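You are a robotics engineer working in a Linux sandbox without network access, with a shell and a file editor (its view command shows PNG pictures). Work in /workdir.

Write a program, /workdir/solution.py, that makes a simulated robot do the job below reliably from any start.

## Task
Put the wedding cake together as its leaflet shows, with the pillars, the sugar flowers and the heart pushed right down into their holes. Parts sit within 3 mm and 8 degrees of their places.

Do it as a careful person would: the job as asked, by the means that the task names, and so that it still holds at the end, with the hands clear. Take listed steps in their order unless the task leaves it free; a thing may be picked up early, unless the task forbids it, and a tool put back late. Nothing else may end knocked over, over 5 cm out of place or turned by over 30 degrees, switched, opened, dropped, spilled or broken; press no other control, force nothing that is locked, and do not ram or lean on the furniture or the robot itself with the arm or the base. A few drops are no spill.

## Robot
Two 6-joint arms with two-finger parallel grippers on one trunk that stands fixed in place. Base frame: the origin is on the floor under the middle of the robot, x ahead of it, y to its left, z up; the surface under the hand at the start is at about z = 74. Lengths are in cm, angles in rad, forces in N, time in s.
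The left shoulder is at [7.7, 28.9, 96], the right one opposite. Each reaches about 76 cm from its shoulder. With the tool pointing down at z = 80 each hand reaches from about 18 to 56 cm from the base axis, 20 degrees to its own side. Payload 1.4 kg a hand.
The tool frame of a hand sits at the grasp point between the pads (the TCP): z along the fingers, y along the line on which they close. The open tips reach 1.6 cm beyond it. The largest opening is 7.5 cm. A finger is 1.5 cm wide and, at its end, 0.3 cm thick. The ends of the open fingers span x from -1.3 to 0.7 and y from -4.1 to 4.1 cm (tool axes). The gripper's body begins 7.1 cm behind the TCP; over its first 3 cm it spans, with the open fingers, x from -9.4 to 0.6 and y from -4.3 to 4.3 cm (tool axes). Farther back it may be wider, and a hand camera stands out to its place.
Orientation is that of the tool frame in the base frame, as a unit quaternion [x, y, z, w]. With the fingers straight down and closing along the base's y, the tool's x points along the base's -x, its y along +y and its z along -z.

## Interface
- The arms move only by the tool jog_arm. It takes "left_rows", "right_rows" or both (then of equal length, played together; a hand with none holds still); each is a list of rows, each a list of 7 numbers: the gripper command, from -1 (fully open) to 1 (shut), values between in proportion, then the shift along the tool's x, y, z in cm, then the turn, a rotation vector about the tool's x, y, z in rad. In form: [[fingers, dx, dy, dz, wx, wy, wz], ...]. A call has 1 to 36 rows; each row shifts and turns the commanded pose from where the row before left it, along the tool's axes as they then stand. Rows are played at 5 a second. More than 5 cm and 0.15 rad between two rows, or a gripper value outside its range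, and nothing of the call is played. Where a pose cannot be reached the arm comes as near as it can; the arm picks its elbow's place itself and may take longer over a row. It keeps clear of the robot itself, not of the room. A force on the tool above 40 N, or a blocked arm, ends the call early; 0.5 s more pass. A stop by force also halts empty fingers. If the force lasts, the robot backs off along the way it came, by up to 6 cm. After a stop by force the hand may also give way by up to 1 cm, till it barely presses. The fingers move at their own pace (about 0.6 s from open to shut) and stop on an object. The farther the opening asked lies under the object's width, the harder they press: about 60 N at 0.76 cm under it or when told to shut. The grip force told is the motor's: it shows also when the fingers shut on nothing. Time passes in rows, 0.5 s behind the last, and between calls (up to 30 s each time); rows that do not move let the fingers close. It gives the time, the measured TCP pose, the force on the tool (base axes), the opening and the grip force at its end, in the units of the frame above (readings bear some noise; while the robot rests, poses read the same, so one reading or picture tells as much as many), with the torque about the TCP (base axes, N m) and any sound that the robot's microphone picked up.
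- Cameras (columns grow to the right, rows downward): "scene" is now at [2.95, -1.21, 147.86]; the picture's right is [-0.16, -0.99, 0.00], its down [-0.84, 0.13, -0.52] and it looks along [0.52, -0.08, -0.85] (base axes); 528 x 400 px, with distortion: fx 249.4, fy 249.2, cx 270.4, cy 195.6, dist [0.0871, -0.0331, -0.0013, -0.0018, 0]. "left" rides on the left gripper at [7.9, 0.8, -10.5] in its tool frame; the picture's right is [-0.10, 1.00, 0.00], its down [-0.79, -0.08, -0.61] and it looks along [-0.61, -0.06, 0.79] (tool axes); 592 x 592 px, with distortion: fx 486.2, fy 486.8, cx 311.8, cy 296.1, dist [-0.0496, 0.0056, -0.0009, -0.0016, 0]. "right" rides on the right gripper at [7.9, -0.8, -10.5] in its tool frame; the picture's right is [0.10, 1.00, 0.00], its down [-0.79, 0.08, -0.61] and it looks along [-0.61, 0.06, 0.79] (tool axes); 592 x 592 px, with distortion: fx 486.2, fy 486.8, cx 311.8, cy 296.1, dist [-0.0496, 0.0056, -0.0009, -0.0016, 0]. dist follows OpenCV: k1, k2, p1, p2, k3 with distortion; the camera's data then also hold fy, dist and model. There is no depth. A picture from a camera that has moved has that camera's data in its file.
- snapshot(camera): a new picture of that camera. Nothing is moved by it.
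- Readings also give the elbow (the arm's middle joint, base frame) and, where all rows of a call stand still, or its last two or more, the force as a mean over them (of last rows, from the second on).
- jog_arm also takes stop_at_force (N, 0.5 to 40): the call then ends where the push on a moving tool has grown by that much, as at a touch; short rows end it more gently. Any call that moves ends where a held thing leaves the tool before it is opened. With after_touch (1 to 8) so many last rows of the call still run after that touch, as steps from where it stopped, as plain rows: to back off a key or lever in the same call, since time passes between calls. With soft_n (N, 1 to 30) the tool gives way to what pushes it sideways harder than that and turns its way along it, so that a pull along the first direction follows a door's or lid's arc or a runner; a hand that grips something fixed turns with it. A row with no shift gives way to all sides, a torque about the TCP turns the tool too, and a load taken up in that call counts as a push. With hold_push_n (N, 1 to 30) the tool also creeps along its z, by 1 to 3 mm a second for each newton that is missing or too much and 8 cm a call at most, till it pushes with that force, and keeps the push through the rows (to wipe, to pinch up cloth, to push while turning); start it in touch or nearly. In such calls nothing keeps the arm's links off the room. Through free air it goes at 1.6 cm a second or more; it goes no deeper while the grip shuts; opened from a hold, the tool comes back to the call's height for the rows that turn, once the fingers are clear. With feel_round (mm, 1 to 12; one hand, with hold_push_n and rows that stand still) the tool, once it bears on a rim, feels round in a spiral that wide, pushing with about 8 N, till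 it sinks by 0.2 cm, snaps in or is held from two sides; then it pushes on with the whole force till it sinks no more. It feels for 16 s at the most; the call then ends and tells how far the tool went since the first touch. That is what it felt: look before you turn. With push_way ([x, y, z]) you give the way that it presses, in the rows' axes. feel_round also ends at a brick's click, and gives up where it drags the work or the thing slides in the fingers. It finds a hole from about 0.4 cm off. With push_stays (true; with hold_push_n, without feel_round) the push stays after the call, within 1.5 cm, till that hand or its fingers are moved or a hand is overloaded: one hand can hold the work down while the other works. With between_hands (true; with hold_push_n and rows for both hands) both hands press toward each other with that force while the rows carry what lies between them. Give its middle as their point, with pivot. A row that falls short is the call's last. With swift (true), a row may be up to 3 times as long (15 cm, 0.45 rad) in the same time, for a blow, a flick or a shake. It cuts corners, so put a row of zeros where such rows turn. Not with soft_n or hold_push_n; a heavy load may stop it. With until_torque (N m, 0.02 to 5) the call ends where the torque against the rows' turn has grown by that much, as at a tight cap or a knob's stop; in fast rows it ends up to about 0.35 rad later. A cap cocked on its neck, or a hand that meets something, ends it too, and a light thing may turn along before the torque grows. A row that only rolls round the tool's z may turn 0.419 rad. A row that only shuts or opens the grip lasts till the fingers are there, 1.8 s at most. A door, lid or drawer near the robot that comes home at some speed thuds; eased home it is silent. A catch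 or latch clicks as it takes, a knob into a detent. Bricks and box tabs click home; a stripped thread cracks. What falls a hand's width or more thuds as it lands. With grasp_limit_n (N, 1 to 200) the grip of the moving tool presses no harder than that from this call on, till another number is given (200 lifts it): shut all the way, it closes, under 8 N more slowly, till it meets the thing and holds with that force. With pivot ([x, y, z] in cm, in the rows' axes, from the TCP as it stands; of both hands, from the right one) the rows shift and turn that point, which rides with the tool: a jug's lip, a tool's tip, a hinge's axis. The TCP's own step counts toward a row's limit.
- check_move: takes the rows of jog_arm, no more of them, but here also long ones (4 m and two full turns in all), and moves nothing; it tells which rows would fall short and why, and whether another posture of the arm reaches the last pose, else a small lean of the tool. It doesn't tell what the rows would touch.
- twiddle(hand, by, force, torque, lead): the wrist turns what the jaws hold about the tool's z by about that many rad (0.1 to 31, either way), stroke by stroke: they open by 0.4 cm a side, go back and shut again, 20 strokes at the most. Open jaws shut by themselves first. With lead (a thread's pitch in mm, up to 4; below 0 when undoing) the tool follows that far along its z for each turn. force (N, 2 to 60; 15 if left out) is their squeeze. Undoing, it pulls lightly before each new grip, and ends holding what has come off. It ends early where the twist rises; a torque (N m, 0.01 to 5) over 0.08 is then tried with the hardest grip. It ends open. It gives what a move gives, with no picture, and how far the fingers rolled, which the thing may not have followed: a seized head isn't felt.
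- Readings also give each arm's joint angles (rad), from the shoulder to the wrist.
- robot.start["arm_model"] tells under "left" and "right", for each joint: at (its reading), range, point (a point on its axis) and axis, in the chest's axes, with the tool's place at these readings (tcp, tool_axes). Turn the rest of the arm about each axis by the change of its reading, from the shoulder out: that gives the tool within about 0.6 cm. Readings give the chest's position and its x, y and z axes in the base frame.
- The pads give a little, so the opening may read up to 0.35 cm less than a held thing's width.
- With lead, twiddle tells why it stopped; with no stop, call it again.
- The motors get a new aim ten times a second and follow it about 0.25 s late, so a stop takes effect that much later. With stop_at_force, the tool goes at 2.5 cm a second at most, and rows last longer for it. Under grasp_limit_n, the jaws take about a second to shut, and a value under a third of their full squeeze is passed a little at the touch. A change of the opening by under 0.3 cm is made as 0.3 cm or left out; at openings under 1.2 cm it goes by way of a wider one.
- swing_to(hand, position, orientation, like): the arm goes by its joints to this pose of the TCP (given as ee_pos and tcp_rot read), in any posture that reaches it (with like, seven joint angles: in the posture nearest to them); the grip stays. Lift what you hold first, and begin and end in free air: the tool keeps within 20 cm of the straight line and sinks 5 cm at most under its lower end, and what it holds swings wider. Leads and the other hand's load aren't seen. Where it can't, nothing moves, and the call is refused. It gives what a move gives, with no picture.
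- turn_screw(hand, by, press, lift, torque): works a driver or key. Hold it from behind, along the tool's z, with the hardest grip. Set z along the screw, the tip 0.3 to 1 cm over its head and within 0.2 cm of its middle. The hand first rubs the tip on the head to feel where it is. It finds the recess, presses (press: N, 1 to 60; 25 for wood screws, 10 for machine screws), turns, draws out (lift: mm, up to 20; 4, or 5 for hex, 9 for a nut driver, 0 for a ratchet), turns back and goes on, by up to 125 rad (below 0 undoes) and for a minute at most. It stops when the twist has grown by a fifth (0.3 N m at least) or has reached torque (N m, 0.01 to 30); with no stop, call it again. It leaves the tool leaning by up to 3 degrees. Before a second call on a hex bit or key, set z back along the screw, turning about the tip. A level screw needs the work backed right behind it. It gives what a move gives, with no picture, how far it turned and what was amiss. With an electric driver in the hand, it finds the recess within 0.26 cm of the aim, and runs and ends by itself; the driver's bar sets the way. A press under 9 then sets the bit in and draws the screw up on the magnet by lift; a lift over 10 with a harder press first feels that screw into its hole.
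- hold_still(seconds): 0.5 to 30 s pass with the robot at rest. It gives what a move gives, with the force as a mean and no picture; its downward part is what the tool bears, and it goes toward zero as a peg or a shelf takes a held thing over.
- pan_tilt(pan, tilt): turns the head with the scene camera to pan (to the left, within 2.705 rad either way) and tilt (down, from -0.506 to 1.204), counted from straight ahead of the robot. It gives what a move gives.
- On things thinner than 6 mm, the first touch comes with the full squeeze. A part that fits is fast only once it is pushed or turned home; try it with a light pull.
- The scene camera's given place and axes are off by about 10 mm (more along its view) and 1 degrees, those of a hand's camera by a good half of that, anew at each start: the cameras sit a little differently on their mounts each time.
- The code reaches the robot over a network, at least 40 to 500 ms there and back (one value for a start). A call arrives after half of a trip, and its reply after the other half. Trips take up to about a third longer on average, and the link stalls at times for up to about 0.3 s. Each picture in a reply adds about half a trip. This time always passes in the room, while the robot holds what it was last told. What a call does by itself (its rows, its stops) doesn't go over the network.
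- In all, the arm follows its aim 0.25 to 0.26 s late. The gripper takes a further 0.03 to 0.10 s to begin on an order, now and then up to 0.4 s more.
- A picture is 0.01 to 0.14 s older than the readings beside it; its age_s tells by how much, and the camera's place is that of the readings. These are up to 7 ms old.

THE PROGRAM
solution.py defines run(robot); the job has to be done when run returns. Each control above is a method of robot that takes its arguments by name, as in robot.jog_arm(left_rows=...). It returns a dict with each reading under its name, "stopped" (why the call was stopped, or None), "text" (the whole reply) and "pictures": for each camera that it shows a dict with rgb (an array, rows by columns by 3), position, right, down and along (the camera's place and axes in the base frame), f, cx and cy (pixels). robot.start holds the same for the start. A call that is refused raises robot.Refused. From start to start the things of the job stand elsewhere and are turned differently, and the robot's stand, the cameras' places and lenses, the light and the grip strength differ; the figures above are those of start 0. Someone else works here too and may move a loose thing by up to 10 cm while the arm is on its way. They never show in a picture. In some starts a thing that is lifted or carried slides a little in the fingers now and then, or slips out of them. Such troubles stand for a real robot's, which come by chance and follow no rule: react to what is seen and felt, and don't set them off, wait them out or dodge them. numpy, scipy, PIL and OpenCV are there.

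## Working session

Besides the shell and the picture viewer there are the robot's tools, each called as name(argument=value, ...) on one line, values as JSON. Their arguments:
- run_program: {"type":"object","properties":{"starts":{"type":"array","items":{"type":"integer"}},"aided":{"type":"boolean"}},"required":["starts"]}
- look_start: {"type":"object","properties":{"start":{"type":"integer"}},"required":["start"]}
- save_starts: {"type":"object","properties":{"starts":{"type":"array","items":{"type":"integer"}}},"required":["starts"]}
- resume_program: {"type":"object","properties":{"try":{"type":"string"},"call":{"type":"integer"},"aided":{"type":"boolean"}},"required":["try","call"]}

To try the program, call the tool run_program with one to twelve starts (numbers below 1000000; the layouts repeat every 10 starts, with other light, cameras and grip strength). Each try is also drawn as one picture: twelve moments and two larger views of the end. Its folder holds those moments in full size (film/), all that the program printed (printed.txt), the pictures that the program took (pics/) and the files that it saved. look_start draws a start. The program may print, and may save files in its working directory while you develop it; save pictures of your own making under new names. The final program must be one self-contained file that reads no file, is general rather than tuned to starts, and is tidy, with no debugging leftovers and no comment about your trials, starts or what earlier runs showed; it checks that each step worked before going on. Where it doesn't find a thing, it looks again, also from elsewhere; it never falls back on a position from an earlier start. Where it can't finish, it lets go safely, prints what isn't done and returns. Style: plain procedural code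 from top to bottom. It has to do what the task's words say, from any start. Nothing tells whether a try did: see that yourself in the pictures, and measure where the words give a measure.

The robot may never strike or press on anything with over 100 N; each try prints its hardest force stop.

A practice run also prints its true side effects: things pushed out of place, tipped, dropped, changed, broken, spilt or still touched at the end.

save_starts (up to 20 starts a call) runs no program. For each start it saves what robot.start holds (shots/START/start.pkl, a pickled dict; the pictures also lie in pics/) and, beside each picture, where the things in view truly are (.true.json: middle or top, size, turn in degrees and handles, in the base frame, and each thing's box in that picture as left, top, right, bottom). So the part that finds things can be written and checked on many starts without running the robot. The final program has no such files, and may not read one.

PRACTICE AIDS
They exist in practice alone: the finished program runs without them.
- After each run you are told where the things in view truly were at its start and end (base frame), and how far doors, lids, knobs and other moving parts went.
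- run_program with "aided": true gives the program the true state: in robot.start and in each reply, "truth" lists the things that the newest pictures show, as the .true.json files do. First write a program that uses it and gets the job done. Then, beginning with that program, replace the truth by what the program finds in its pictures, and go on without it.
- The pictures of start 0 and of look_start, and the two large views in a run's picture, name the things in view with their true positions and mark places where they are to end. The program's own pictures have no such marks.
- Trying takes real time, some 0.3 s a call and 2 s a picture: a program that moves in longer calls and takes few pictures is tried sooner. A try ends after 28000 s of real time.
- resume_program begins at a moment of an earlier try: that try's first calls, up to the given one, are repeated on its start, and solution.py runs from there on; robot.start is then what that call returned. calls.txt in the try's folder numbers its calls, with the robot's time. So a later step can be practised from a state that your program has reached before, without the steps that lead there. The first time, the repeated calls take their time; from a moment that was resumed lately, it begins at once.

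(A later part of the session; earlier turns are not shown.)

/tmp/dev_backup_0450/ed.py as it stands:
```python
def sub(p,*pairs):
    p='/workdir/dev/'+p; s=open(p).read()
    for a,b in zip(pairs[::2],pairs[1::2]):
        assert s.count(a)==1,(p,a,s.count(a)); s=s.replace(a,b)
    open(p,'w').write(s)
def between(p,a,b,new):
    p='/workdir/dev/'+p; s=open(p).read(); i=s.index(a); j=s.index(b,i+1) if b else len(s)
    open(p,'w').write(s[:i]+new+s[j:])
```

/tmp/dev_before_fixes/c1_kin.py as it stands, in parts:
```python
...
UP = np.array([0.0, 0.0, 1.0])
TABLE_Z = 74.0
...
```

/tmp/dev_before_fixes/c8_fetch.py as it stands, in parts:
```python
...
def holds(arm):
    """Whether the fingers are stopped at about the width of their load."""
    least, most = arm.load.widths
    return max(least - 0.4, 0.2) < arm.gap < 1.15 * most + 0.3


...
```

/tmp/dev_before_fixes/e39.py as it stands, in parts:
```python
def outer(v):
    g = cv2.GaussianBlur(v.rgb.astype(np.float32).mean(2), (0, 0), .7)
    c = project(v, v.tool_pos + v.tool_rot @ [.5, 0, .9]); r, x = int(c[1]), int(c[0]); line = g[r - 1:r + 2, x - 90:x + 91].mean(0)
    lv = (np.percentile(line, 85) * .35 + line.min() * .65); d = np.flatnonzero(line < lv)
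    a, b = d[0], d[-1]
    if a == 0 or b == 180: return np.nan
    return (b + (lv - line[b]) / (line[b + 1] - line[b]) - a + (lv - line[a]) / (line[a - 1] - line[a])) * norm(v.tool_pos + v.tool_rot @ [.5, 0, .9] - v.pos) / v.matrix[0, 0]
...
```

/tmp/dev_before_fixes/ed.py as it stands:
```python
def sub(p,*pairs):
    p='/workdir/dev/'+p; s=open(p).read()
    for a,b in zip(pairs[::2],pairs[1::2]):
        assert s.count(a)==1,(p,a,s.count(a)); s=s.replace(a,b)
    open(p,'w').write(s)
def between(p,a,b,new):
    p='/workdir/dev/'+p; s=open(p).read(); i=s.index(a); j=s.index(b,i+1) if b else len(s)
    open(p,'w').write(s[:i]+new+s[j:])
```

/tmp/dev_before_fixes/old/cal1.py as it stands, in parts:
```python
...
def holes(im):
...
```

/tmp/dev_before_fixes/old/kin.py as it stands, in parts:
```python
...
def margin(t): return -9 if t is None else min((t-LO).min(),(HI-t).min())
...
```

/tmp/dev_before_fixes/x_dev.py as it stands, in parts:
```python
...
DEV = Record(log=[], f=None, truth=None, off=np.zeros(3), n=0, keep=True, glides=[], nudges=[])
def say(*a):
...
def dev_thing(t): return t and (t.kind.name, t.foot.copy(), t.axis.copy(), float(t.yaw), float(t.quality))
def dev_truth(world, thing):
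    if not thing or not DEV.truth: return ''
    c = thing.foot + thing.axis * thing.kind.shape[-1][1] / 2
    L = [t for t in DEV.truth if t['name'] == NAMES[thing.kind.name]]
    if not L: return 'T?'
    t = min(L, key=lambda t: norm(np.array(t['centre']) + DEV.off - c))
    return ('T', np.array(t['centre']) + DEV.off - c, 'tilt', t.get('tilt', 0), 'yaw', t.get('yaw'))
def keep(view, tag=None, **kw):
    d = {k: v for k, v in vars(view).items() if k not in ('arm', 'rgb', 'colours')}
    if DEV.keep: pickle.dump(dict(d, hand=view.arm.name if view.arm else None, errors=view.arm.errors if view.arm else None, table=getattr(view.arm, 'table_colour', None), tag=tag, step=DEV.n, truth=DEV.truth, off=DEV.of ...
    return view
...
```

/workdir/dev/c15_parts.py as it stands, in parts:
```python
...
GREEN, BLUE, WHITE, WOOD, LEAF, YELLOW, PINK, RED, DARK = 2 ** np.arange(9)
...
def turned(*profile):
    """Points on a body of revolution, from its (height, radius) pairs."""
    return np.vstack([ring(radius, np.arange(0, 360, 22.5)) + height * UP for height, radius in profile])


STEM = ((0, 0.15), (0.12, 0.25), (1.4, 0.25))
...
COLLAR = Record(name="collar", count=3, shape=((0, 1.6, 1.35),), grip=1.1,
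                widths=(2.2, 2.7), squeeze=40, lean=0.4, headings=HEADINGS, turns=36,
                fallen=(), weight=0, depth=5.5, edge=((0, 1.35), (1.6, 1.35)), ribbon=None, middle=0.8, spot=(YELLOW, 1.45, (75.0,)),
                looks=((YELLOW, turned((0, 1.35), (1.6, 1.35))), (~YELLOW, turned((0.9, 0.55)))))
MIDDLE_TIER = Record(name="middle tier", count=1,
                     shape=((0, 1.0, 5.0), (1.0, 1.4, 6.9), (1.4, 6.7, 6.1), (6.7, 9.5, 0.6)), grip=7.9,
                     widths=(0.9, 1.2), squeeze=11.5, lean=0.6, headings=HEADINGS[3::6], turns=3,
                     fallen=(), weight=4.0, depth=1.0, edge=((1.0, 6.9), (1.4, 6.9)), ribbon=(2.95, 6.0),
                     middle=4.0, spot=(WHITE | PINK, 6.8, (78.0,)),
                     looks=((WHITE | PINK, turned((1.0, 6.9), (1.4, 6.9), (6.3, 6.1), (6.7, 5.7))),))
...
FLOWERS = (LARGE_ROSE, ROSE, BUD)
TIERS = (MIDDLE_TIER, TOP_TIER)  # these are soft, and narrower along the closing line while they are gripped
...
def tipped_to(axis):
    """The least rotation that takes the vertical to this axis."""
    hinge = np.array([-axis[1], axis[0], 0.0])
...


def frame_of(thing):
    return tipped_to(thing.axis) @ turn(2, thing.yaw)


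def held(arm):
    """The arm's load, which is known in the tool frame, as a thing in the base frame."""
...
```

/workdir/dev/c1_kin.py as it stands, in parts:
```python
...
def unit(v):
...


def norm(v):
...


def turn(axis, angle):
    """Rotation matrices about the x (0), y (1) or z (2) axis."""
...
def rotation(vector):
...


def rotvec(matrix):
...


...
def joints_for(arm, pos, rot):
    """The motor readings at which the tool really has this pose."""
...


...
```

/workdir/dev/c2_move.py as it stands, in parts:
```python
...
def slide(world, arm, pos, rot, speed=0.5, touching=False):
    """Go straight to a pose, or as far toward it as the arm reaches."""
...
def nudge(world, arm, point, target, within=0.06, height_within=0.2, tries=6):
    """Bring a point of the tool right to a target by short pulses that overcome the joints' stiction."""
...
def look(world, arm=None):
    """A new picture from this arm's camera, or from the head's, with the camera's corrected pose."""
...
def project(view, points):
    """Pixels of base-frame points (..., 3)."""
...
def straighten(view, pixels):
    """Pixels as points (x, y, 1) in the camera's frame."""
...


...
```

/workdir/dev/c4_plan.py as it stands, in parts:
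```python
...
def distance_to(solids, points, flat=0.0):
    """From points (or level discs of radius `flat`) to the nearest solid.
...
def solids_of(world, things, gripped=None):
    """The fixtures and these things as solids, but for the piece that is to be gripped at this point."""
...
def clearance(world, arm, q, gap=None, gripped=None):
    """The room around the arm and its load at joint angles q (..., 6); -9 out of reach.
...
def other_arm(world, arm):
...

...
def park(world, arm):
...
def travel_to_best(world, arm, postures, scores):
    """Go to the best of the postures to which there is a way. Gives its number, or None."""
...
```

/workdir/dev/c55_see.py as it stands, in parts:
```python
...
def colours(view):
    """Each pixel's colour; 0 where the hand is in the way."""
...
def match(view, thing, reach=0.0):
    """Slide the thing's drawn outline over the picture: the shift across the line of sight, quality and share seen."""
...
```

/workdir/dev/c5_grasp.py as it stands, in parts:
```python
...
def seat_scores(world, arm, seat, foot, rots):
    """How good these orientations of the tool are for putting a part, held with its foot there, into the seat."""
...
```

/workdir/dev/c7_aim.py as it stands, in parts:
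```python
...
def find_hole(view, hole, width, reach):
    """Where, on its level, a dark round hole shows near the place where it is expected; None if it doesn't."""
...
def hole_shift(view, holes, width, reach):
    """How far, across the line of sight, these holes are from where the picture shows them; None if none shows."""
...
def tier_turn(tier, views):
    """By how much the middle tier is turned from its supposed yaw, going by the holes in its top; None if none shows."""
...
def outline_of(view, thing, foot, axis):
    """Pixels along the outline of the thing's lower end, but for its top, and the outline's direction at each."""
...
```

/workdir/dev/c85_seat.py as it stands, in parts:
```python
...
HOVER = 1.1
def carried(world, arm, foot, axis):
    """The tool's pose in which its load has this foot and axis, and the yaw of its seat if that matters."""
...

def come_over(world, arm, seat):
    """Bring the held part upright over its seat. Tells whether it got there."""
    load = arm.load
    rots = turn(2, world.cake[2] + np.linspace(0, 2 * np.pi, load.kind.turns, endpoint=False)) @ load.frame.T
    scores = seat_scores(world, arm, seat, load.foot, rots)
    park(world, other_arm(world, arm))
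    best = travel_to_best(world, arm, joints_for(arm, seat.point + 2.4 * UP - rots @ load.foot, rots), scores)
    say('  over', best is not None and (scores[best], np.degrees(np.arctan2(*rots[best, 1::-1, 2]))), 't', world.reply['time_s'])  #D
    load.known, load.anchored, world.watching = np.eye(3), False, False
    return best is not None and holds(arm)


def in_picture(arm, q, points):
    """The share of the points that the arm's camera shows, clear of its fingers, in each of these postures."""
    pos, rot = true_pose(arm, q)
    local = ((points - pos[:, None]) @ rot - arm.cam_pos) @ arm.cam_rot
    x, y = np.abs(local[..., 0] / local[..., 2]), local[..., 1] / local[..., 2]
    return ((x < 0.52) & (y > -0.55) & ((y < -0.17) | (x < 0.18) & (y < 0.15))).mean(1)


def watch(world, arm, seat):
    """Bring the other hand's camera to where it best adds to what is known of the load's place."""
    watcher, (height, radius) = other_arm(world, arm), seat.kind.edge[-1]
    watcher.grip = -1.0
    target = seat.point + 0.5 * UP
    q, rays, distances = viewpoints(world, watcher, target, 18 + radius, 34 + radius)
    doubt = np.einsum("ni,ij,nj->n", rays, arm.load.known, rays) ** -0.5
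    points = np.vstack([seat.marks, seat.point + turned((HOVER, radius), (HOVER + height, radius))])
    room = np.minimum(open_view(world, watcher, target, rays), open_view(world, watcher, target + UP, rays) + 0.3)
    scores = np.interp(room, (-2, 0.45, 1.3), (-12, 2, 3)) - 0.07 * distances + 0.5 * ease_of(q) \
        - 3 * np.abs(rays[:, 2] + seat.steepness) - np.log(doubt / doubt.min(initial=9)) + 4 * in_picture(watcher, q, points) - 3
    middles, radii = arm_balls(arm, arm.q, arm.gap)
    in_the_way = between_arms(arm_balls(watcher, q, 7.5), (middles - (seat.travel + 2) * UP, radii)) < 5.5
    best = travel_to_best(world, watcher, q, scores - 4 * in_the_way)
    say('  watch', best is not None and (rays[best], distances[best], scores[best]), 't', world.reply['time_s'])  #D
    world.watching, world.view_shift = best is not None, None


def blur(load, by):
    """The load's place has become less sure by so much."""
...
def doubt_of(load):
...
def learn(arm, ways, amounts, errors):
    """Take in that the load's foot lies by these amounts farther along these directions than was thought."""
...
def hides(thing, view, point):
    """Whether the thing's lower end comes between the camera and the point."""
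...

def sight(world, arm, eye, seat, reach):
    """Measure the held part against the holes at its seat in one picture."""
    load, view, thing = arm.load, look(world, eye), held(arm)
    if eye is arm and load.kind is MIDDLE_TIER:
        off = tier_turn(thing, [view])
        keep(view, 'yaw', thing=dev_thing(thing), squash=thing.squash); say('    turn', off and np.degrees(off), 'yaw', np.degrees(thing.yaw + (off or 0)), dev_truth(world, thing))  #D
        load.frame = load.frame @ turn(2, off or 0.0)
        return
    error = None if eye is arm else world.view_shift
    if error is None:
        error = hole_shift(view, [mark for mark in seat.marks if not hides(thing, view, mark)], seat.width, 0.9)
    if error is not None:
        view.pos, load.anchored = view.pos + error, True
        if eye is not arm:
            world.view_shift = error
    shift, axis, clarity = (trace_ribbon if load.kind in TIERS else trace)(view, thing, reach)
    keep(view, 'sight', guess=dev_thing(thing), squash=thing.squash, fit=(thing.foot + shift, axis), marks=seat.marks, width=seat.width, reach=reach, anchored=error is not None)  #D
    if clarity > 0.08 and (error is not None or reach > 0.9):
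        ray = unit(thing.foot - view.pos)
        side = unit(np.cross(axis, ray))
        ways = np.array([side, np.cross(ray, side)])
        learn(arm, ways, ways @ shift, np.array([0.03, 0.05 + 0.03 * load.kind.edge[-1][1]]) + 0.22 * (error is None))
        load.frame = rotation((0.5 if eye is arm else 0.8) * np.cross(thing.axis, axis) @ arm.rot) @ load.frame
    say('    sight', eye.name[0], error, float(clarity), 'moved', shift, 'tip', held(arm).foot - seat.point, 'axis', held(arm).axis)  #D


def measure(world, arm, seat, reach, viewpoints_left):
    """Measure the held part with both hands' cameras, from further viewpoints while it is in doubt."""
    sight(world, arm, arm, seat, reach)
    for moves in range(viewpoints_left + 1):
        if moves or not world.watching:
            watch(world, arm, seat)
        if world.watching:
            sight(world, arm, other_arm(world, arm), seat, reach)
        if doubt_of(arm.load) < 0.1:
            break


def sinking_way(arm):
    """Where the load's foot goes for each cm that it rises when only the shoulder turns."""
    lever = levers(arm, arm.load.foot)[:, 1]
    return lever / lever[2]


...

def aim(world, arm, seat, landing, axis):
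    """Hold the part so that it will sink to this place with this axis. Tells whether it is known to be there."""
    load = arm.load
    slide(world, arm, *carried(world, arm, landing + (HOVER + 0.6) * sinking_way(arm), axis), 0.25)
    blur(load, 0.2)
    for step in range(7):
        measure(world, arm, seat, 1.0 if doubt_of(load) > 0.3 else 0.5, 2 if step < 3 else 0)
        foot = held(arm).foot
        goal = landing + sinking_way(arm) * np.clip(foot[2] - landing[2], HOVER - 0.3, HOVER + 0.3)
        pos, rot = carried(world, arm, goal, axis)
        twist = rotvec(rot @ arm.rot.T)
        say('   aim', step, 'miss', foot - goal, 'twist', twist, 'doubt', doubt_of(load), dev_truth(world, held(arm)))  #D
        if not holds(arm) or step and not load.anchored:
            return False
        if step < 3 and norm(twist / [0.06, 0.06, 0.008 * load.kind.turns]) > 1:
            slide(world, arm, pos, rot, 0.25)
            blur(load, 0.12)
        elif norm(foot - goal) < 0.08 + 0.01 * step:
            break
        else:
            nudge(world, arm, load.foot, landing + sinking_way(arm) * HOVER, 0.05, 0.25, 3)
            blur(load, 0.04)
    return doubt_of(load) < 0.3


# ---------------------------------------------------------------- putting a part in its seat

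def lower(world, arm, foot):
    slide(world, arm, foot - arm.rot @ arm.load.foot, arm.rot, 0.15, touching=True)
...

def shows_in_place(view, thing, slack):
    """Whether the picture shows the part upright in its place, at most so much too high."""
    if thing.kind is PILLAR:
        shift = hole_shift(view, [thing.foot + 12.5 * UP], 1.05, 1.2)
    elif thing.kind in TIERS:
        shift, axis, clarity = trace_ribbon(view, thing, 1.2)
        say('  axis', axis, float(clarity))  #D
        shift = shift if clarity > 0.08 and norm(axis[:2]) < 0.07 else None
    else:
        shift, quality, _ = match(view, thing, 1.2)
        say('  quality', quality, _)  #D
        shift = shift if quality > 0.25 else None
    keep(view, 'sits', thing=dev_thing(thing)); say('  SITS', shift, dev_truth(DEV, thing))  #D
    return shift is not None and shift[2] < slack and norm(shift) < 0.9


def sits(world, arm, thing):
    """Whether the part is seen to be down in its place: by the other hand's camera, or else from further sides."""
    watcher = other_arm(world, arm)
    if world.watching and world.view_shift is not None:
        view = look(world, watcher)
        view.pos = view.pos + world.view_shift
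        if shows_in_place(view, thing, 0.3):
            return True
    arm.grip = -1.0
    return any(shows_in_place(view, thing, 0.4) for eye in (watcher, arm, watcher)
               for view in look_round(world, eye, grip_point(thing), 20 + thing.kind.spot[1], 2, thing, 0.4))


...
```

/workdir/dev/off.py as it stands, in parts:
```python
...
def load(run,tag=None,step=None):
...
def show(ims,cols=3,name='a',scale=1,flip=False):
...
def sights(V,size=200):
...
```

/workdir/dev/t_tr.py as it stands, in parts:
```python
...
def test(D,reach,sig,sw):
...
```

View /workdir/v/a.png

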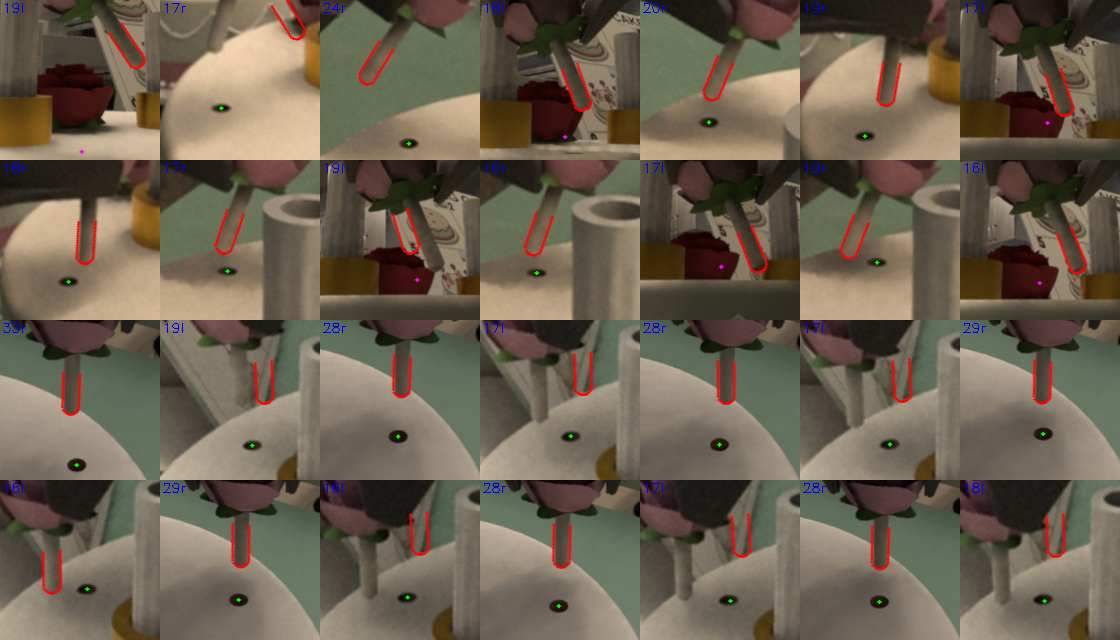

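```bash
cd /workdir; python3 - <<'E'
exec(open('/workdir/dev/ed.py').read())
between('c7_aim.py','def edge_sums','def pink_ends','''def shifted_means(pictures, pixels, slack):
    """The mean of the pictures, each at its pixel, for each shift of all the pixels. The pictures have a margin."""
    size = 2 * slack + 1
    corners = np.rint(pixels + slack + 1).clip(0, len(pictures[0]) - size).astype(int)
    return sum(picture[row:row + size, column:column + size] for picture, (column, row) in zip(pictures, corners)) / len(pixels)


def trace(view, thing, reach):
    """Find the thing's outline near where it is expected: its shift across the line of sight, its axis, and how clear it is.

    With a wide reach, a stem may also have swung about the place where it is gripped.
    """
    kind, ray = thing.kind, unit(thing.foot - view.pos)
    pivot, swing = (thing.grip, 0.6) if reach > 0.9 and kind.edge is STEM else (0.0, 0.2)
    tilts, slack = np.arange(-swing, swing + 0.01, 0.025), int(reach * view.matrix[0, 0] / norm(thing.foot - view.pos)) + 2
    down, right = np.gradient(cv2.GaussianBlur(np.log(view.rgb + np.float32(10)), (0, 0), 0.8), axis=(0, 1))
    edges = [np.pad(np.sqrt(norm(down * np.cos(angle) - right * np.sin(angle)).clip(0, 0.12)), 2 * slack + 1, constant_values=0.08)
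             for angle in np.arange(8) * np.pi / 8]
    foreign, own = (np.pad(np.float32(colours(view) & colour > 0), 2 * slack + 1) for colour in (GREEN | LEAF | DARK, kind.spot[0]))

    def strength(pixels, angles):
        return shifted_means([edges[int(round(angle * 8 / np.pi)) % 8] for angle in angles], pixels, slack)

    axes = rotation(np.outer(tilts, ray)) @ thing.axis
    feet, scores = thing.foot + pivot * (thing.axis - axes), []
    for foot, axis in zip(feet, axes):
        pixels, angles = outline_of(view, thing, foot, axis)
        core = project(view, foot + np.outer(np.linspace(0.3, kind.edge[-1][0], 12), axis))
        across = (core[-1] - core[0]) @ [[0, 1], [-1, 0]]
        first, second = (strength(pixels[half], angles[half]) for half in np.split(np.argsort(pixels @ across), 2))
        score = (first + second) / 2 - 0.1 * np.abs(first - second)
        score -= 0.1 * shifted_means([foreign] * 30, 0.6 * pixels[::3] + 0.4 * core[6], slack)
        if kind is not COLLAR:
            score -= 0.3 * strength(core, [np.arctan2(*across[::-1])] * 12)
        if kind in FLOWERS:
            head = project(view, foot + turned((2.5, 0.4), (2.9, 0.7)) @ tipped_to(axis).T)
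            score += 0.08 * shifted_means([own] * len(head), head, slack)
        scores.append(score)
    steps = np.stack(np.meshgrid(*[np.arange(-slack, slack + 1)] * 2), -1)
    scores = np.array(scores) - 0.035 * (norm(steps) / slack) ** 2 - 0.015 * (tilts[:, None, None] / swing) ** 2
    places = project(view, feet)[:, None, None] + steps
    best = np.unravel_index(scores.argmax(), scores.shape)
    weights = np.maximum(scores - scores[best] + 0.012, 0) * (norm(places - places[best]) < 4)
    seen = unit(straighten(view, (weights[..., None] * places).sum((0, 1, 2)) / weights.sum())[0] @ view.rot.T)
    return view.pos + seen * norm(thing.foot - view.pos) - thing.foot, unit(weights.sum((1, 2)) @ axes), scores[best] - np.median(scores)


''')
E
dev/o <<'E'
exec(open('/workdir/dev/t_tr.py').read())
for r,sg,sw in ((1.,.3,.25),(.5,.12,.05)):
    E,bad=test(D,r,sg,sw); print('bad',[(b.s,b.step,b.hand[0]) for b in bad],'med %.3f'%np.median(E[:,0]),'clar good',np.percentile(E[E[:,0]<.15,1],[0,5,50]),'bad',E[E[:,0]>.15,1])
ims=[]
for s,step in ((41,11),(43,8)):
    V=load('045_start%d'%s,'sight',step)[:14]
    for v in V:
        t=th(v.guess); sh,ax,c=trace(v,t,1.); v.fit=(t.foot+sh,ax); v.step=int(100*c)
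    ims+=sights(V[1::2] if s==43 else V[:7],160)
show(ims,7)
E
```

```text
bad [(40, 1, 'l'), (41, 9, 'l'), (41, 10, 'l'), (48, 7, 'r'), (49, 9, 'r')] med 0.017 clar good [0.12 0.16 0.22] bad [0.19 0.2  0.17 0.13 0.17]
bad [(40, 1, 'l'), (48, 7, 'r')] med 0.015 clar good [0.11 0.14 0.19] bad [0.16 0.08]
```

View /workdir/v/a.png

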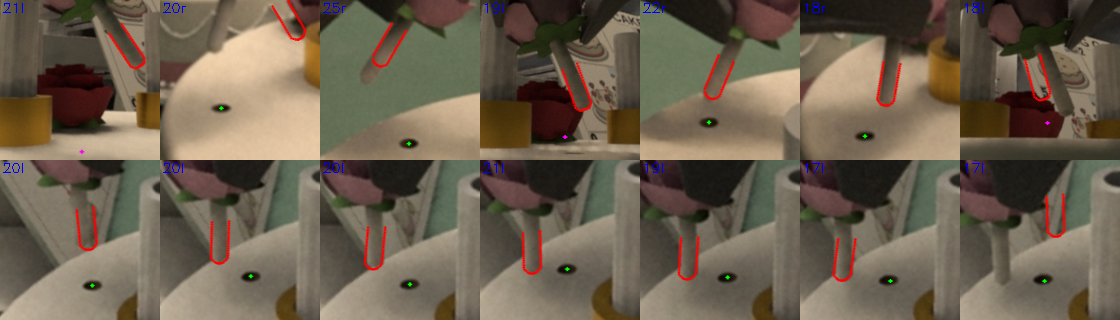

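```bash
cd /workdir; python3 - <<'E'
exec(open('/workdir/dev/ed.py').read())
sub('c7_aim.py','''        if kind in FLOWERS:
            head''','''        if pivot and kind in FLOWERS:
            head''','score += 0.08 * shifted_means([own] * len(head), head, slack)','score += 0.1 * np.minimum(shifted_means([own] * len(head), head, slack), 0.55)')
between('c85_seat.py','def come_over','def in_picture','''def in_the_open(world, point, eyes):
    """How widely the lines of sight from these places to the point pass the parts on the cake."""
    way = point + unit(eyes - point)[..., None, :] * np.arange(1.0, 16, 0.5)[:, None]
    return distance_to(solids_of(world, [thing for thing in world.things if thing.seated]), way).min(-1)


def come_over(world, arm, seat):
    """Bring the held part upright over its seat. Tells whether it got there."""
    load = arm.load
    rots = turn(2, world.cake[2] + np.linspace(0, 2 * np.pi, load.kind.turns, endpoint=False)) @ load.frame.T
    hover = seat.point + 1.5 * UP
    scores = seat_scores(world, arm, seat, load.foot, rots) \\
        + 0.6 * np.clip(in_the_open(world, hover, hover + rots @ (arm.cam_pos - load.foot)) - 0.8, -1, 0)
    park(world, other_arm(world, arm))
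    best = travel_to_best(world, arm, joints_for(arm, seat.point + 2.4 * UP - rots @ load.foot, rots), scores)
    say('  over', best is not None and (scores[best], np.degrees(np.arctan2(*rots[best, 1::-1, 2]))), 't', world.reply['time_s'])  #D
    load.known, load.anchored, world.watching = np.eye(3), False, False
    return best is not None and holds(arm)


''')
sub('c85_seat.py','''    best = travel_to_best(world, watcher, q, scores - 4 * in_the_way)
''','''    behind = target + rays * (TABLE_Z + 1 - target[2] - HOVER) / rays[:, 2:] + HOVER * UP
    scores -= 4 * in_the_way + (distance_to(world.fixtures["leaflet"], behind) < 0.9)
    for ray in arm.load.rays:
        scores -= 1.5 * np.exp(-(norm(rays - ray) / 0.4) ** 2)
    best = travel_to_best(world, watcher, q, scores)
''','''    world.watching, world.view_shift = best is not None, None
''','''    world.watching, world.view_shift = best is not None, None
    arm.load.rays += [rays[best]] if world.watching else []
''')
between('c85_seat.py','def sight(','def sinking_way','''def sight(world, arm, eye, seat, reach):
    """Measure the held part against the holes at its seat in one picture. Gives how far off it was thought to be."""
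    load, thing = arm.load, held(arm)
    if eye is arm and load.kind not in TIERS and in_the_open(world, thing.foot + 0.4 * UP, arm.pos + arm.rot @ arm.cam_pos) < 0.3:
        say('    sight hidden')  #D
        return 0.0
    view = look(world, eye)
    if eye is arm and load.kind is MIDDLE_TIER:
        off = tier_turn(thing, [view])
        keep(view, 'yaw', thing=dev_thing(thing), squash=thing.squash); say('    turn', off and np.degrees(off), 'yaw', np.degrees(thing.yaw + (off or 0)), dev_truth(world, thing))  #D
        load.frame = load.frame @ turn(2, off or 0.0)
        return 0.0
    error = None if eye is arm else world.view_shift
    if error is None:
        error = hole_shift(view, [mark for mark in seat.marks if not hides(thing, view, mark)], seat.width, 0.9)
    if error is not None:
        view.pos, load.anchored = view.pos + error, True
        if eye is not arm:
            world.view_shift = error
    shift, axis, clarity = (trace_ribbon if load.kind in TIERS else trace)(view, thing, reach)
    keep(view, 'sight', guess=dev_thing(thing), squash=thing.squash, fit=(thing.foot + shift, axis), marks=seat.marks, width=seat.width, reach=reach, anchored=error is not None)  #D
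    if clarity > 0.1 and (error is not None or reach > 0.9):
        ray = unit(thing.foot - view.pos)
        side = unit(np.cross(axis, ray))
        ways = np.array([side, np.cross(ray, side)])
        learn(arm, ways, ways @ shift, np.array([0.03, 0.05 + 0.03 * load.kind.edge[-1][1]]) + 0.22 * (error is None))
        share = 0.5 if eye is arm and reach < 0.9 else 0.8
        load.frame = rotation(share * np.cross(thing.axis, axis) @ arm.rot) @ load.frame
    say('    sight', eye.name[0], error, float(clarity), 'moved', shift, 'tip', held(arm).foot - seat.point, 'axis', held(arm).axis)  #D
    return norm(held(arm).foot - thing.foot)


def measure(world, arm, seat, reach, viewpoints_left):
    """Measure the held part with both hands' cameras, from further viewpoints while it is in doubt. Gives the last correction."""
    correction = sight(world, arm, arm, seat, reach)
    for moves in range(viewpoints_left + 1):
        if moves or not world.watching:
            watch(world, arm, seat)
        if world.watching:
            correction = sight(world, arm, other_arm(world, arm), seat, reach)
        if doubt_of(arm.load) < 0.1:
            break
    return correction


''')
between('c85_seat.py','def aim(','# ---------------------------------------------------------------- putting','''def aim(world, arm, seat, landing, axis):
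    """Hold the part so that it will sink to this place with this axis. Tells whether it is known to be there."""
    load, correction = arm.load, 0.0
    slide(world, arm, *carried(world, arm, landing + (HOVER + 0.6) * sinking_way(arm), axis), 0.25)
    blur(load, 0.2)
    for step in range(8):
        correction = measure(world, arm, seat, 1.0 if doubt_of(load) > 0.3 or correction > 0.6 else 0.5, 2 if step < 3 else 0)
        foot = held(arm).foot
        goal = landing + sinking_way(arm) * np.clip(foot[2] - landing[2], HOVER - 0.3, HOVER + 0.3)
        pos, rot = carried(world, arm, goal, axis)
        twist = rotvec(rot @ arm.rot.T)
        say('   aim', step, 'miss', foot - goal, 'twist', twist, 'doubt', doubt_of(load), dev_truth(world, held(arm)))  #D
        if not holds(arm) or step and not load.anchored:
            return False
        if norm(twist[:2]) > 0.2 and clearance(world, arm, joints_for(arm, pos, rot), arm.gap) < 0.3:
            return False
        if step < 4 and norm(twist / [0.06, 0.06, 0.008 * load.kind.turns]) > 1:
            slide(world, arm, pos, rot, 0.25)
            blur(load, 0.12 + 0.5 * norm(twist))
        elif norm(foot - goal) < 0.08 + 0.01 * step and correction < 0.3:
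            break
        else:
            nudge(world, arm, load.foot, landing + sinking_way(arm) * HOVER, 0.05, 0.25, 3)
            blur(load, 0.04 + correction / 2)
    return doubt_of(load) < 0.3 and norm(foot - goal) < 0.3


''')
between('c85_seat.py','def shows_in_place','def sits','''def holes_agree(view, holes, width):
    """How far holes are from their places, across the line of sight, if all that are in the open agree on it."""
    error = hole_shift(view, holes, width, 1.2)
    if error is None:
        return None
    found = sum(find_hole(view, hole - error, width, 0.3) is not None for hole in holes)
    return -error if found == len(holes) else None


def shows_in_place(view, thing, slack):
    """Whether the picture shows the part upright in its place, at most so much too high."""
    if thing.kind.holes:
        shift = holes_agree(view, thing.foot + thing.kind.holes[0] @ frame_of(thing).T, thing.kind.holes[1])
    else:
        shift, quality, _ = match(view, thing, 1.2)
        say('  quality', quality, _)  #D
        shift = shift if quality > 0.25 else None
    keep(view, 'sits', thing=dev_thing(thing)); say('  SITS', shift, dev_truth(DEV, thing))  #D
    return shift is not None and shift[2] < slack and norm(shift) < 0.9


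''')
E
grep -n "SUMMIT\|DOWEL_TOP\|MIDDLE_TOP" dev/c3_cal.py; for s in 41 46 48 49; do awk '/CHECKPOINT 13/{f=1} f' runs/045_start$s/log.txt | grep -E "sunk|preload|caged|level|TRY|SITS|axis \[.*\] [-0-9.]+$|TAKE|RESULT|lifted" | cut -c1-150 | head -34; echo; done | head -120
```

```text
5:CAKE_TOP, PILLAR_TOP, MIDDLE_TOP, DOWEL_TOP, SUMMIT = 82.2, 87.7, 93.4, 96.2, 98.6
  lifted gap 0.93 lean 0.52 pinch [-.16 -.00 1.06] (T [-.50 -.20 -.19] tilt 1 yaw -83.00)
   sunk [-.14 .11 -.78] [.80 .50 -2.60] 0.93 (T [.80 1.20 .45] tilt 10 yaw -91.00)
   preload [-.14 .49 -.90] [-.90 -1.20 -2.40] 0.93 (T [.80 1.40 .45] tilt 10 yaw -91.00)
   caged [-.19 .06 -.76] [-1.70 -2.00 .60] 1.44 (T [.60 .90 .55] tilt 11 yaw -89.00)
   level [-.47 -.68 -.85] [.90 .30 -.70] 1.44 (T [.50 .60 .45] tilt 7 yaw -89.00)
  TRY 0 [-.19 -.21 -.55] IN 1.44 t 1923.30
  axis [.07 .11 .99] 0.40
  SITS None (T [.50 .60 .45] tilt 7 yaw -89.00)
  axis [.00 .00 1.00] -0.55
  SITS None (T [.50 .60 .45] tilt 7 yaw -89.00)
  axis [.07 .10 .99] -0.55
  SITS None (T [.50 .60 .45] tilt 7 yaw -89.00)
  axis [.13 .09 .99] -0.55
  SITS None (T [.50 .60 .45] tilt 7 yaw -89.00)
  axis [.06 .11 .99] -0.55
  SITS None (T [.50 .60 .45] tilt 7 yaw -89.00)
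  axis [.06 .07 1.00] -0.55
  SITS None (T [.50 .60 .45] tilt 7 yaw -89.00)
  axis [-.07 .19 .98] -0.55
  SITS None (T [.50 .60 .45] tilt 7 yaw -89.00)
  TAKE BACK
  lifted gap 0.96 lean 0.54 pinch [.09 -.00 .98] (T [-.07 -.10 -.06] tilt 8 yaw -90.00)
   sunk [.29 -.05 -.15] [-5.30 1.50 -2.40] 0.93 (T [1.20 1.00 1.15] tilt 9 yaw -90.00)
  TRY 1 [.57 .42 .15] out 0.93 t 2013.60
   sunk [-.15 .05 -.77] [-4.10 2.20 -5.40] 0.93 (T [.90 1.00 .55] tilt 10 yaw -90.00)
   preload [-.28 .41 -.93] [-4.90 1.60 -3.90] 0.93 (T [.90 1.30 .55] tilt 11 yaw -91.00)
   caged [-.23 .13 -.64] [-4.80 .20 -2.30] 1.44 (T [.70 .90 .55] tilt 11 yaw -89.00)
   level [-.93 -1.26 -.69] [-2.60 .30 -1.30] 1.44 (T [.30 .20 .15] tilt 1 yaw -89.00)
  TRY 2 [-.64 -.94 -.39] IN 1.44 t 2041.50
  axis [.01 -.02 1.00] 0.29
  SITS [-.03 -.08 -.00] (T [.10 -.20 .05] tilt 0 yaw -89.00)
RESULT 13 middle tier True
  lifted gap 4.74 lean 0.52 pinch [.03 -.00 .99] (T [-.52 -.46 -.42] tilt 0 yaw 127.00)
  sunk [.25 -.15 -.00] [-1.50 1.20 -1.90] (T [.30 -.30 -.10] tilt 5 yaw 67.00)

  lifted gap 0.69 lean 0.52 pinch [-.11 .00 1.12] (T [-.87 -.40 -.98] tilt 1 yaw -179.00)
   sunk [.24 .12 -.33] [-4.50 1.50 -5.10] 0.69 (T [.80 1.00 1.15] tilt 9 yaw 145.00)
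  TRY 0 [.54 .64 -.05] out 0.69 t 1661.10
   sunk [-.10 .18 -.25] [-.20 .90 -1.80] 0.69 (T [.30 1.00 1.15] tilt 10 yaw 150.00)
  TRY 1 [.20 .70 .04] out 0.69 t 1693.30
   sunk [.20 -.11 -.23] [1.20 .20 -.90] 0.69 (T [.80 .80 1.25] tilt 10 yaw 149.00)
  TRY 2 [.52 .27 .06] out 0.69 t 1737.30
   sunk [.45 -.22 -.16] [-1.10 .30 -2.70] 0.69 (T [1.00 .90 1.15] tilt 11 yaw 148.00)
  TRY 3 [.86 .44 .13] out 0.69 t 1777.40
   sunk [.12 -.09 -.27] [-1.50 .30 -2.10] 0.69 (T [.40 .70 1.15] tilt 10 yaw 149.00)
  TRY 4 [.22 .39 .02] out 0.69 t 1816.40
   sunk [.06 -.14 -.21] [-1.30 .80 -2.80] 0.69 (T [.90 .70 1.25] tilt 10 yaw 149.00)
  TRY 5 [.55 .26 .08] out 0.69 t 1839.80
   sunk [.20 -.09 -.23] [-2.70 .90 -2.80] 0.69 (T [.60 1.10 1.15] tilt 10 yaw 151.00)
  TRY 6 [.44 .67 .06] out 0.69 t 1889.50
  lifted gap 0.59 lean 0.52 pinch [-.12 -.00 1.12] (T [-.23 -.59 -.17] tilt 2 yaw -159.00)
  TRY 0 [.44 .49 1.28] out 0.59 t 2026.60
   sunk [-.00 -.04 -.59] [-4.30 .90 -4.60] 0.59 (T [.60 .80 .85] tilt 11 yaw 146.00)
   preload [-.24 .47 -.83] [-2.80 -1.40 -3.60] 0.63 (T [.60 1.30 .85] tilt 11 yaw 146.00)
   caged [-.42 .20 -.74] [-1.50 -1.10 .20] 1.42 (T [.40 1.00 .75] tilt 9 yaw 142.00)
   level [-.54 -1.02 -.54] [1.60 -1.10 .10] 1.42 (T [.00 .50 .15] tilt 0 yaw 141.00)
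  TRY 1 [-.24 -.50 -.25] IN 1.42 t 2091.50
  axis [.10 -.07 .99] -0.55
  SITS None (T [-.10 .40 .15] tilt 0 yaw 141.00)
  axis [-.13 .03 .99] -0.55
  SITS None (T [-.10 .40 .15] tilt 0 yaw 141.00)
  axis [.07 .16 .99] -0.55
  SITS None (T [-.10 .40 .15] tilt 0 yaw 141.00)
  axis [-.47 .55 .69] -0.55
  SITS None (T [-.10 .40 .15] tilt 0 yaw 141.00)
  axis [-.11 .20 .97] -0.55
  SITS None (T [-.10 .40 .15] tilt 0 yaw 141.00)
  axis [.40 .27 .87] -0.55
  SITS None (T [-.10 .40 .15] tilt 0 yaw 141.00)

  lifted gap 0.81 lean 0.52 pinch [.05 -.00 1.32] (T [-.03 -.06 -.26] tilt 0 yaw 2.00)
   sunk [1.08 -.52 -.69] [4.30 -2.30 -.80] 0.81 (T [1.52 .97 .65] tilt 10 yaw 38.00)
   preload [1.21 -.13 -.72] [6.00 -3.60 4.60] 0.81 (T [1.62 1.07 .65] tilt 10 yaw 38.00)
   caged [.93 -.43 -.73] [1.90 -2.30 -.30] 1.43 (T [.92 1.07 .15] tilt 6 yaw 32.00)
   level [1.10 -1.60 -.07] [4.00 -2.50 1.30] 1.41 (T [.62 .57 .15] tilt 0 yaw 32.00)
  TRY 0 [1.39 -1.08 .22] IN 1.41 t 2270.10
  axis [.01 -.02 1.00] -0.01
  SITS None (T [.62 .57 .15] tilt 0 yaw 32.00)
  axis [.17 .13 .98] -0.55
  SITS None (T [.62 .57 .15] tilt 0 yaw 32.00)
  axis [.39 -.09 .92] -0.55
  SITS None (T [.62 .57 .15] tilt 0 yaw 32.00)
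  axis [.01 .16 .99] -0.55
  SITS None (T [.62 .57 .15] tilt 0 yaw 32.00)
  axis [.28 .18 .94] -0.55
  SITS None (T [.62 .57 .15] tilt 0 yaw 32.00)
  axis [.03 .01 1.00] -0.55
  SITS None (T [.62 .57 .15] tilt 0 yaw 32.00)
  axis [.35 -.07 .93] -0.55
  SITS None (T [.62 .57 .15] tilt 0 yaw 32.00)
  TAKE BACK
  lifted gap 0.84 lean 0.46 pinch [-.31 -.00 .69] (T [-1.18 .47 -1.26] tilt 6 yaw 33.00)
   sunk [.17 -.18 -.01] [-4.30 3.20 -6.30] 0.81 (T [.82 1.27 1.45] tilt 9 yaw 32.00)
  TRY 1 [.47 .34 .28] out 0.81 t 2396.40
   sunk [-.01 .00 -1.02] [1.20 .50 -4.40] 0.84 (T [.92 1.37 .35] tilt 7 yaw 32.00)
   preload [.23 .25 -1.08] [6.30 -4.70 4.60] 0.84 (T [1.02 1.47 .35] tilt 7 yaw 32.00)
   caged [-.13 .01 -1.40] [.70 -1.60 .50] 1.45 (T [.82 1.07 .25] tilt 6 yaw 32.00)
   level [-.38 -.89 -.19] [3.50 -.90 1.40] 1.43 (T [.62 .57 .15] tilt 0 yaw 32.00)
  TRY 2 [-.07 -.51 .10] IN 1.43 t 2433.80
  axis [.01 -.02 1.00] 0.38
  SITS [.41 .04 .28] (T [.62 .57 .15] tilt 0 yaw 32.00)
RESULT 13 middle tier True
  lifted gap 4.80 lean 0.70 pinch [.11 .00 1.09] (T [.36 -.12 -.37] tilt 1 yaw -75.00)
  sunk [-.05 .04 -.39] [-4.20 1.90 -3.80] (T [.72 .47 -.50] tilt 2 yaw -142.00)

  lifted gap 0.92 lean 0.52 pinch [-.19 .00 1.08] (T [-.40 .07 -.03] tilt 1 yaw 88.00)
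   sunk [.35 -.15 -.32] [.60 -.20 -2.60] 0.92 (T [.90 1.20 .95] tilt 10 yaw 30.00)
  TRY 0 [.64 .33 -.03] out 0.92 t 1332.50
   sunk [.23 -.02 -.38] [-2.10 .70 -3.00] 0.92 (T [.80 1.10 .85] tilt 9 yaw 30.00)
  TRY 1 [.52 .46 -.08] out 0.92 t 1368.60
   sunk [-.13 .14 -.73] [.00 -.30 -4.20] 0.92 (T [.80 1.00 .55] tilt 9 yaw 29.00)
   preload [-.02 .41 -.74] [2.10 -2.10 -1.00] 0.92 (T [.90 1.20 .55] tilt 10 yaw 29.00)
   caged [-.42 -.03 -.59] [1.40 -1.30 -.50] 1.44 (T [.50 .80 .45] tilt 8 yaw 30.00)
   level [-.39 -.48 -.72] [.50 -.40 -1.10] 1.40 (T [.50 .60 .45] tilt 7 yaw 29.00)
  TRY 2 [-.08 -.14 -.42] IN 1.40 t 1403.00
  axis [.06 .10 .99] 0.42
  SITS None (T [.50 .60 .45] tilt 7 yaw 30.00)
  axis [.04 .11 .99] -0.55
  SITS None (T [.50 .60 .45] tilt 7 yaw 30.00)
  axis [.16 .12 .98] -0.55
```

```bash
cd /workdir; grep -h '^L [34]' runs/051_*/log.txt | sort -k2,2 -k3,3 | cut -c1-80 | awk '$3<1.95'; echo; cat dev/e39.py | tail -14; grep -hv 'inspect\|restart\|yaw\|FETCH' runs/050_start52/log.txt | cut -c1-130 | head -24
```

```text
L 3 1.52 1.17/2.6 1.2 1.09/19.7 0.97/3.8 0.99/4.7 1.00/5.2 dent -1
L 3 1.54 1.18/2.7 1.0 1.06/16.7 0.98/4.0 0.98/3.9 0.98/4.1 dent 0
L 3 1.58 0.98/3.7 1.8 0.98/4.5 0.99/4.8 0.99/5.0 0.99/4.7 dent -0
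L 3 1.58 1.04/2.1 1.9 1.04/2.8 1.06/2.7 1.06/2.8 1.06/2.5 dent 2
L 3 1.66 1.07/1.9 2.2 1.07/1.9 1.07/2.0 1.07/2.2 1.07/1.9 dent -1
L 3 1.68 1.07/1.9 1.8 1.07/1.9 1.07/1.6 1.07/1.5 1.07/1.9 dent 0
L 3 1.71 1.02/3.3 1.8 1.02/3.1 1.02/3.7 1.02/3.7 1.02/3.0 dent -0
L 3 1.72 1.09/1.5 1.9 1.08/2.7 1.08/2.5 1.08/2.4 1.08/1.8 dent 3
L 3 1.81 1.18/3.0 1.2 1.15/1.7 0.94/2.4 0.97/4.0 0.97/4.3 dent -0
L 3 1.88 1.04/2.7 2.0 1.04/3.6 1.04/3.0 1.06/3.3 1.04/2.9 dent 2
L 3 1.89 0.97/3.9 2.1 0.99/3.9 1.00/5.0 1.00/4.9 1.00/5.0 dent -0
L 3 1.89 0.98/4.7 2.0 0.98/5.0 0.98/5.4 0.98/5.5 0.98/4.6 dent -0
L 4 1.71 1.15/2.6 1.3 1.10/22.2 0.96/3.7 0.98/4.6 0.98/5.1 dent -0
L 4 1.76 1.15/4.4 1.2 1.12/3.1 0.96/18.0 0.92/5.2 0.94/6.6 dent 1
L 4 1.77 1.16/4.1 1.4 1.12/2.7 0.91/3.1 0.96/5.4 0.97/5.9 dent -0
L 4 1.78 1.15/4.4 1.3 1.12/3.1 1.01/22.7 0.91/4.7 0.94/6.7 dent 4

    def wait(t): take_readings(w, w.robot.hold_still(seconds=t)); return gf()
    def order(c, limit=200):
        sg[0] *= -1; take_readings(w, w.robot.jog_arm(**{arm.name + '_rows': [[1 - c / 3.75, .06 * sg[0], 0, 0, 0, 0, 0]]}, grasp_limit_n=limit)); return gf()
    H = thing.foot + BUD_HOLES @ frame_of(thing).T; H = H[np.argsort(norm(H - arm.pos - arm.rot @ arm.cam_pos))[:2]]
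    def sp(v):
        got = [find_hole(v, h, .6, 1.3) for h in H]
        return np.nan if any(g is None for g in got) else float(norm(got[0] - got[1]))
    order(1.5); wait(1); v = look(w, arm); off = outer(v) - arm.gap; s0 = sp(v); dent = 0
    for a, c, L in ((3.0, 0, 5), (2.9, 0, 5), (2.8, 0, 5), (1.6, .9, 200), (2.9, 0, 10), (1.6, .85, 200), (1.6, .7, 200)):
        order(a); wait(2); t0 = w.reply['time_s']; c = c and c - 1.2 * dent
        r = order(c, L); t1 = w.reply['time_s']; V = [look(w, arm) for _ in range(16)]; r2 = wait(.5); t2 = w.reply['time_s']
        say('T', a, c, L, 'first', t1 - t0, r, 'last', t2 - t0, r2, wait(2)); say('  gap', np.array([outer(v) - off for v in V])); say('  s  ', ' '.join('%3.0f' % (100 - 100 * sp(v) / s0) for v in V))
        order(2.4); wait(2); d = 1 - sp(look(w, arm)) / s0; say('  dent', 100 * d); dent = d if d == d else dent
    arm.grip = 1 - 2.8 / 3.75; slide(w, arm, arm.pos - 5 * rot[:, 2], rot, .3)
T 3.00 0 5 first 2.00 1.17/5.7 last 5.70 0.94/5.7 0.94/6.6
  gap [1.16 1.15 1.14 1.14 1.13 1.12 1.12 1.11 1.11 1.11 1.11 1.11 1.09 1.03 .99 .96]
  s     4   5   5   6   6   7   7   7   8   8   8   8   9  13  14  16
  dent 0.81
T 2.90 0 5 first 2.00 1.17/6.1 last 5.70 0.92/6.4 0.94/6.5
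  gap [1.15 1.14 1.13 1.12 1.11 1.11 1.11 1.10 1.10 1.09 1.09 1.09 1.09 1.04 1.00 .96]
  s     4   4   5   5   6   6   6   6   7   7   7   7   7  11  14  16
  dent 1.20
T 2.80 0 5 first 2.60 1.03/3.7 last 6.30 1.02/2.6 1.02/2.7
  gap [1.02 1.02 1.02 1.02 1.02 1.01 1.02 1.01 1.01 1.01 1.01 1.01 1.01 1.01 1.01 1.02]
  s    12  12  12  12  12  12  12  12  12  12  12  12  12  12  12  12
  dent 1.01
T 1.60 0.89 200 first 1.00 1.06/12.1 last 4.70 0.94/6.2 0.94/6.4
  gap [1.04 1.04 1.02 1.00 .99 .98 .97 .97 .96 .96 .95 .95 .95 .95 .95 .95]
  s    10  11  12  13  14  14  14  15  15  15  15  15  16  16  16  16
  dent 0.91
T 2.90 0 10 first 2.60 1.00/6.0 last 6.20 0.93/7.6 0.93/8.1
  gap [.98 .98 .98 .98 .97 .96 .95 .94 .94 .93 .93 .93 .92 .92 .92 .92]
  s    13  13  14  14  14  15  15  15  16  16  16  16  16  16  17  17
  dent 0.90
T 1.60 0.84 200 first 0.80 1.06/20.9 last 4.40 0.85/0.1 0.85/0.1
  gap [1.04 1.01 .98 .96 .90 .88 .86 .86 .84 .78 .74 .69 .66 .62 .60 .57]
  s    11  13  14  16  18  18  19  19  21 nan nan nan nan nan nan nan
  dent nan
```

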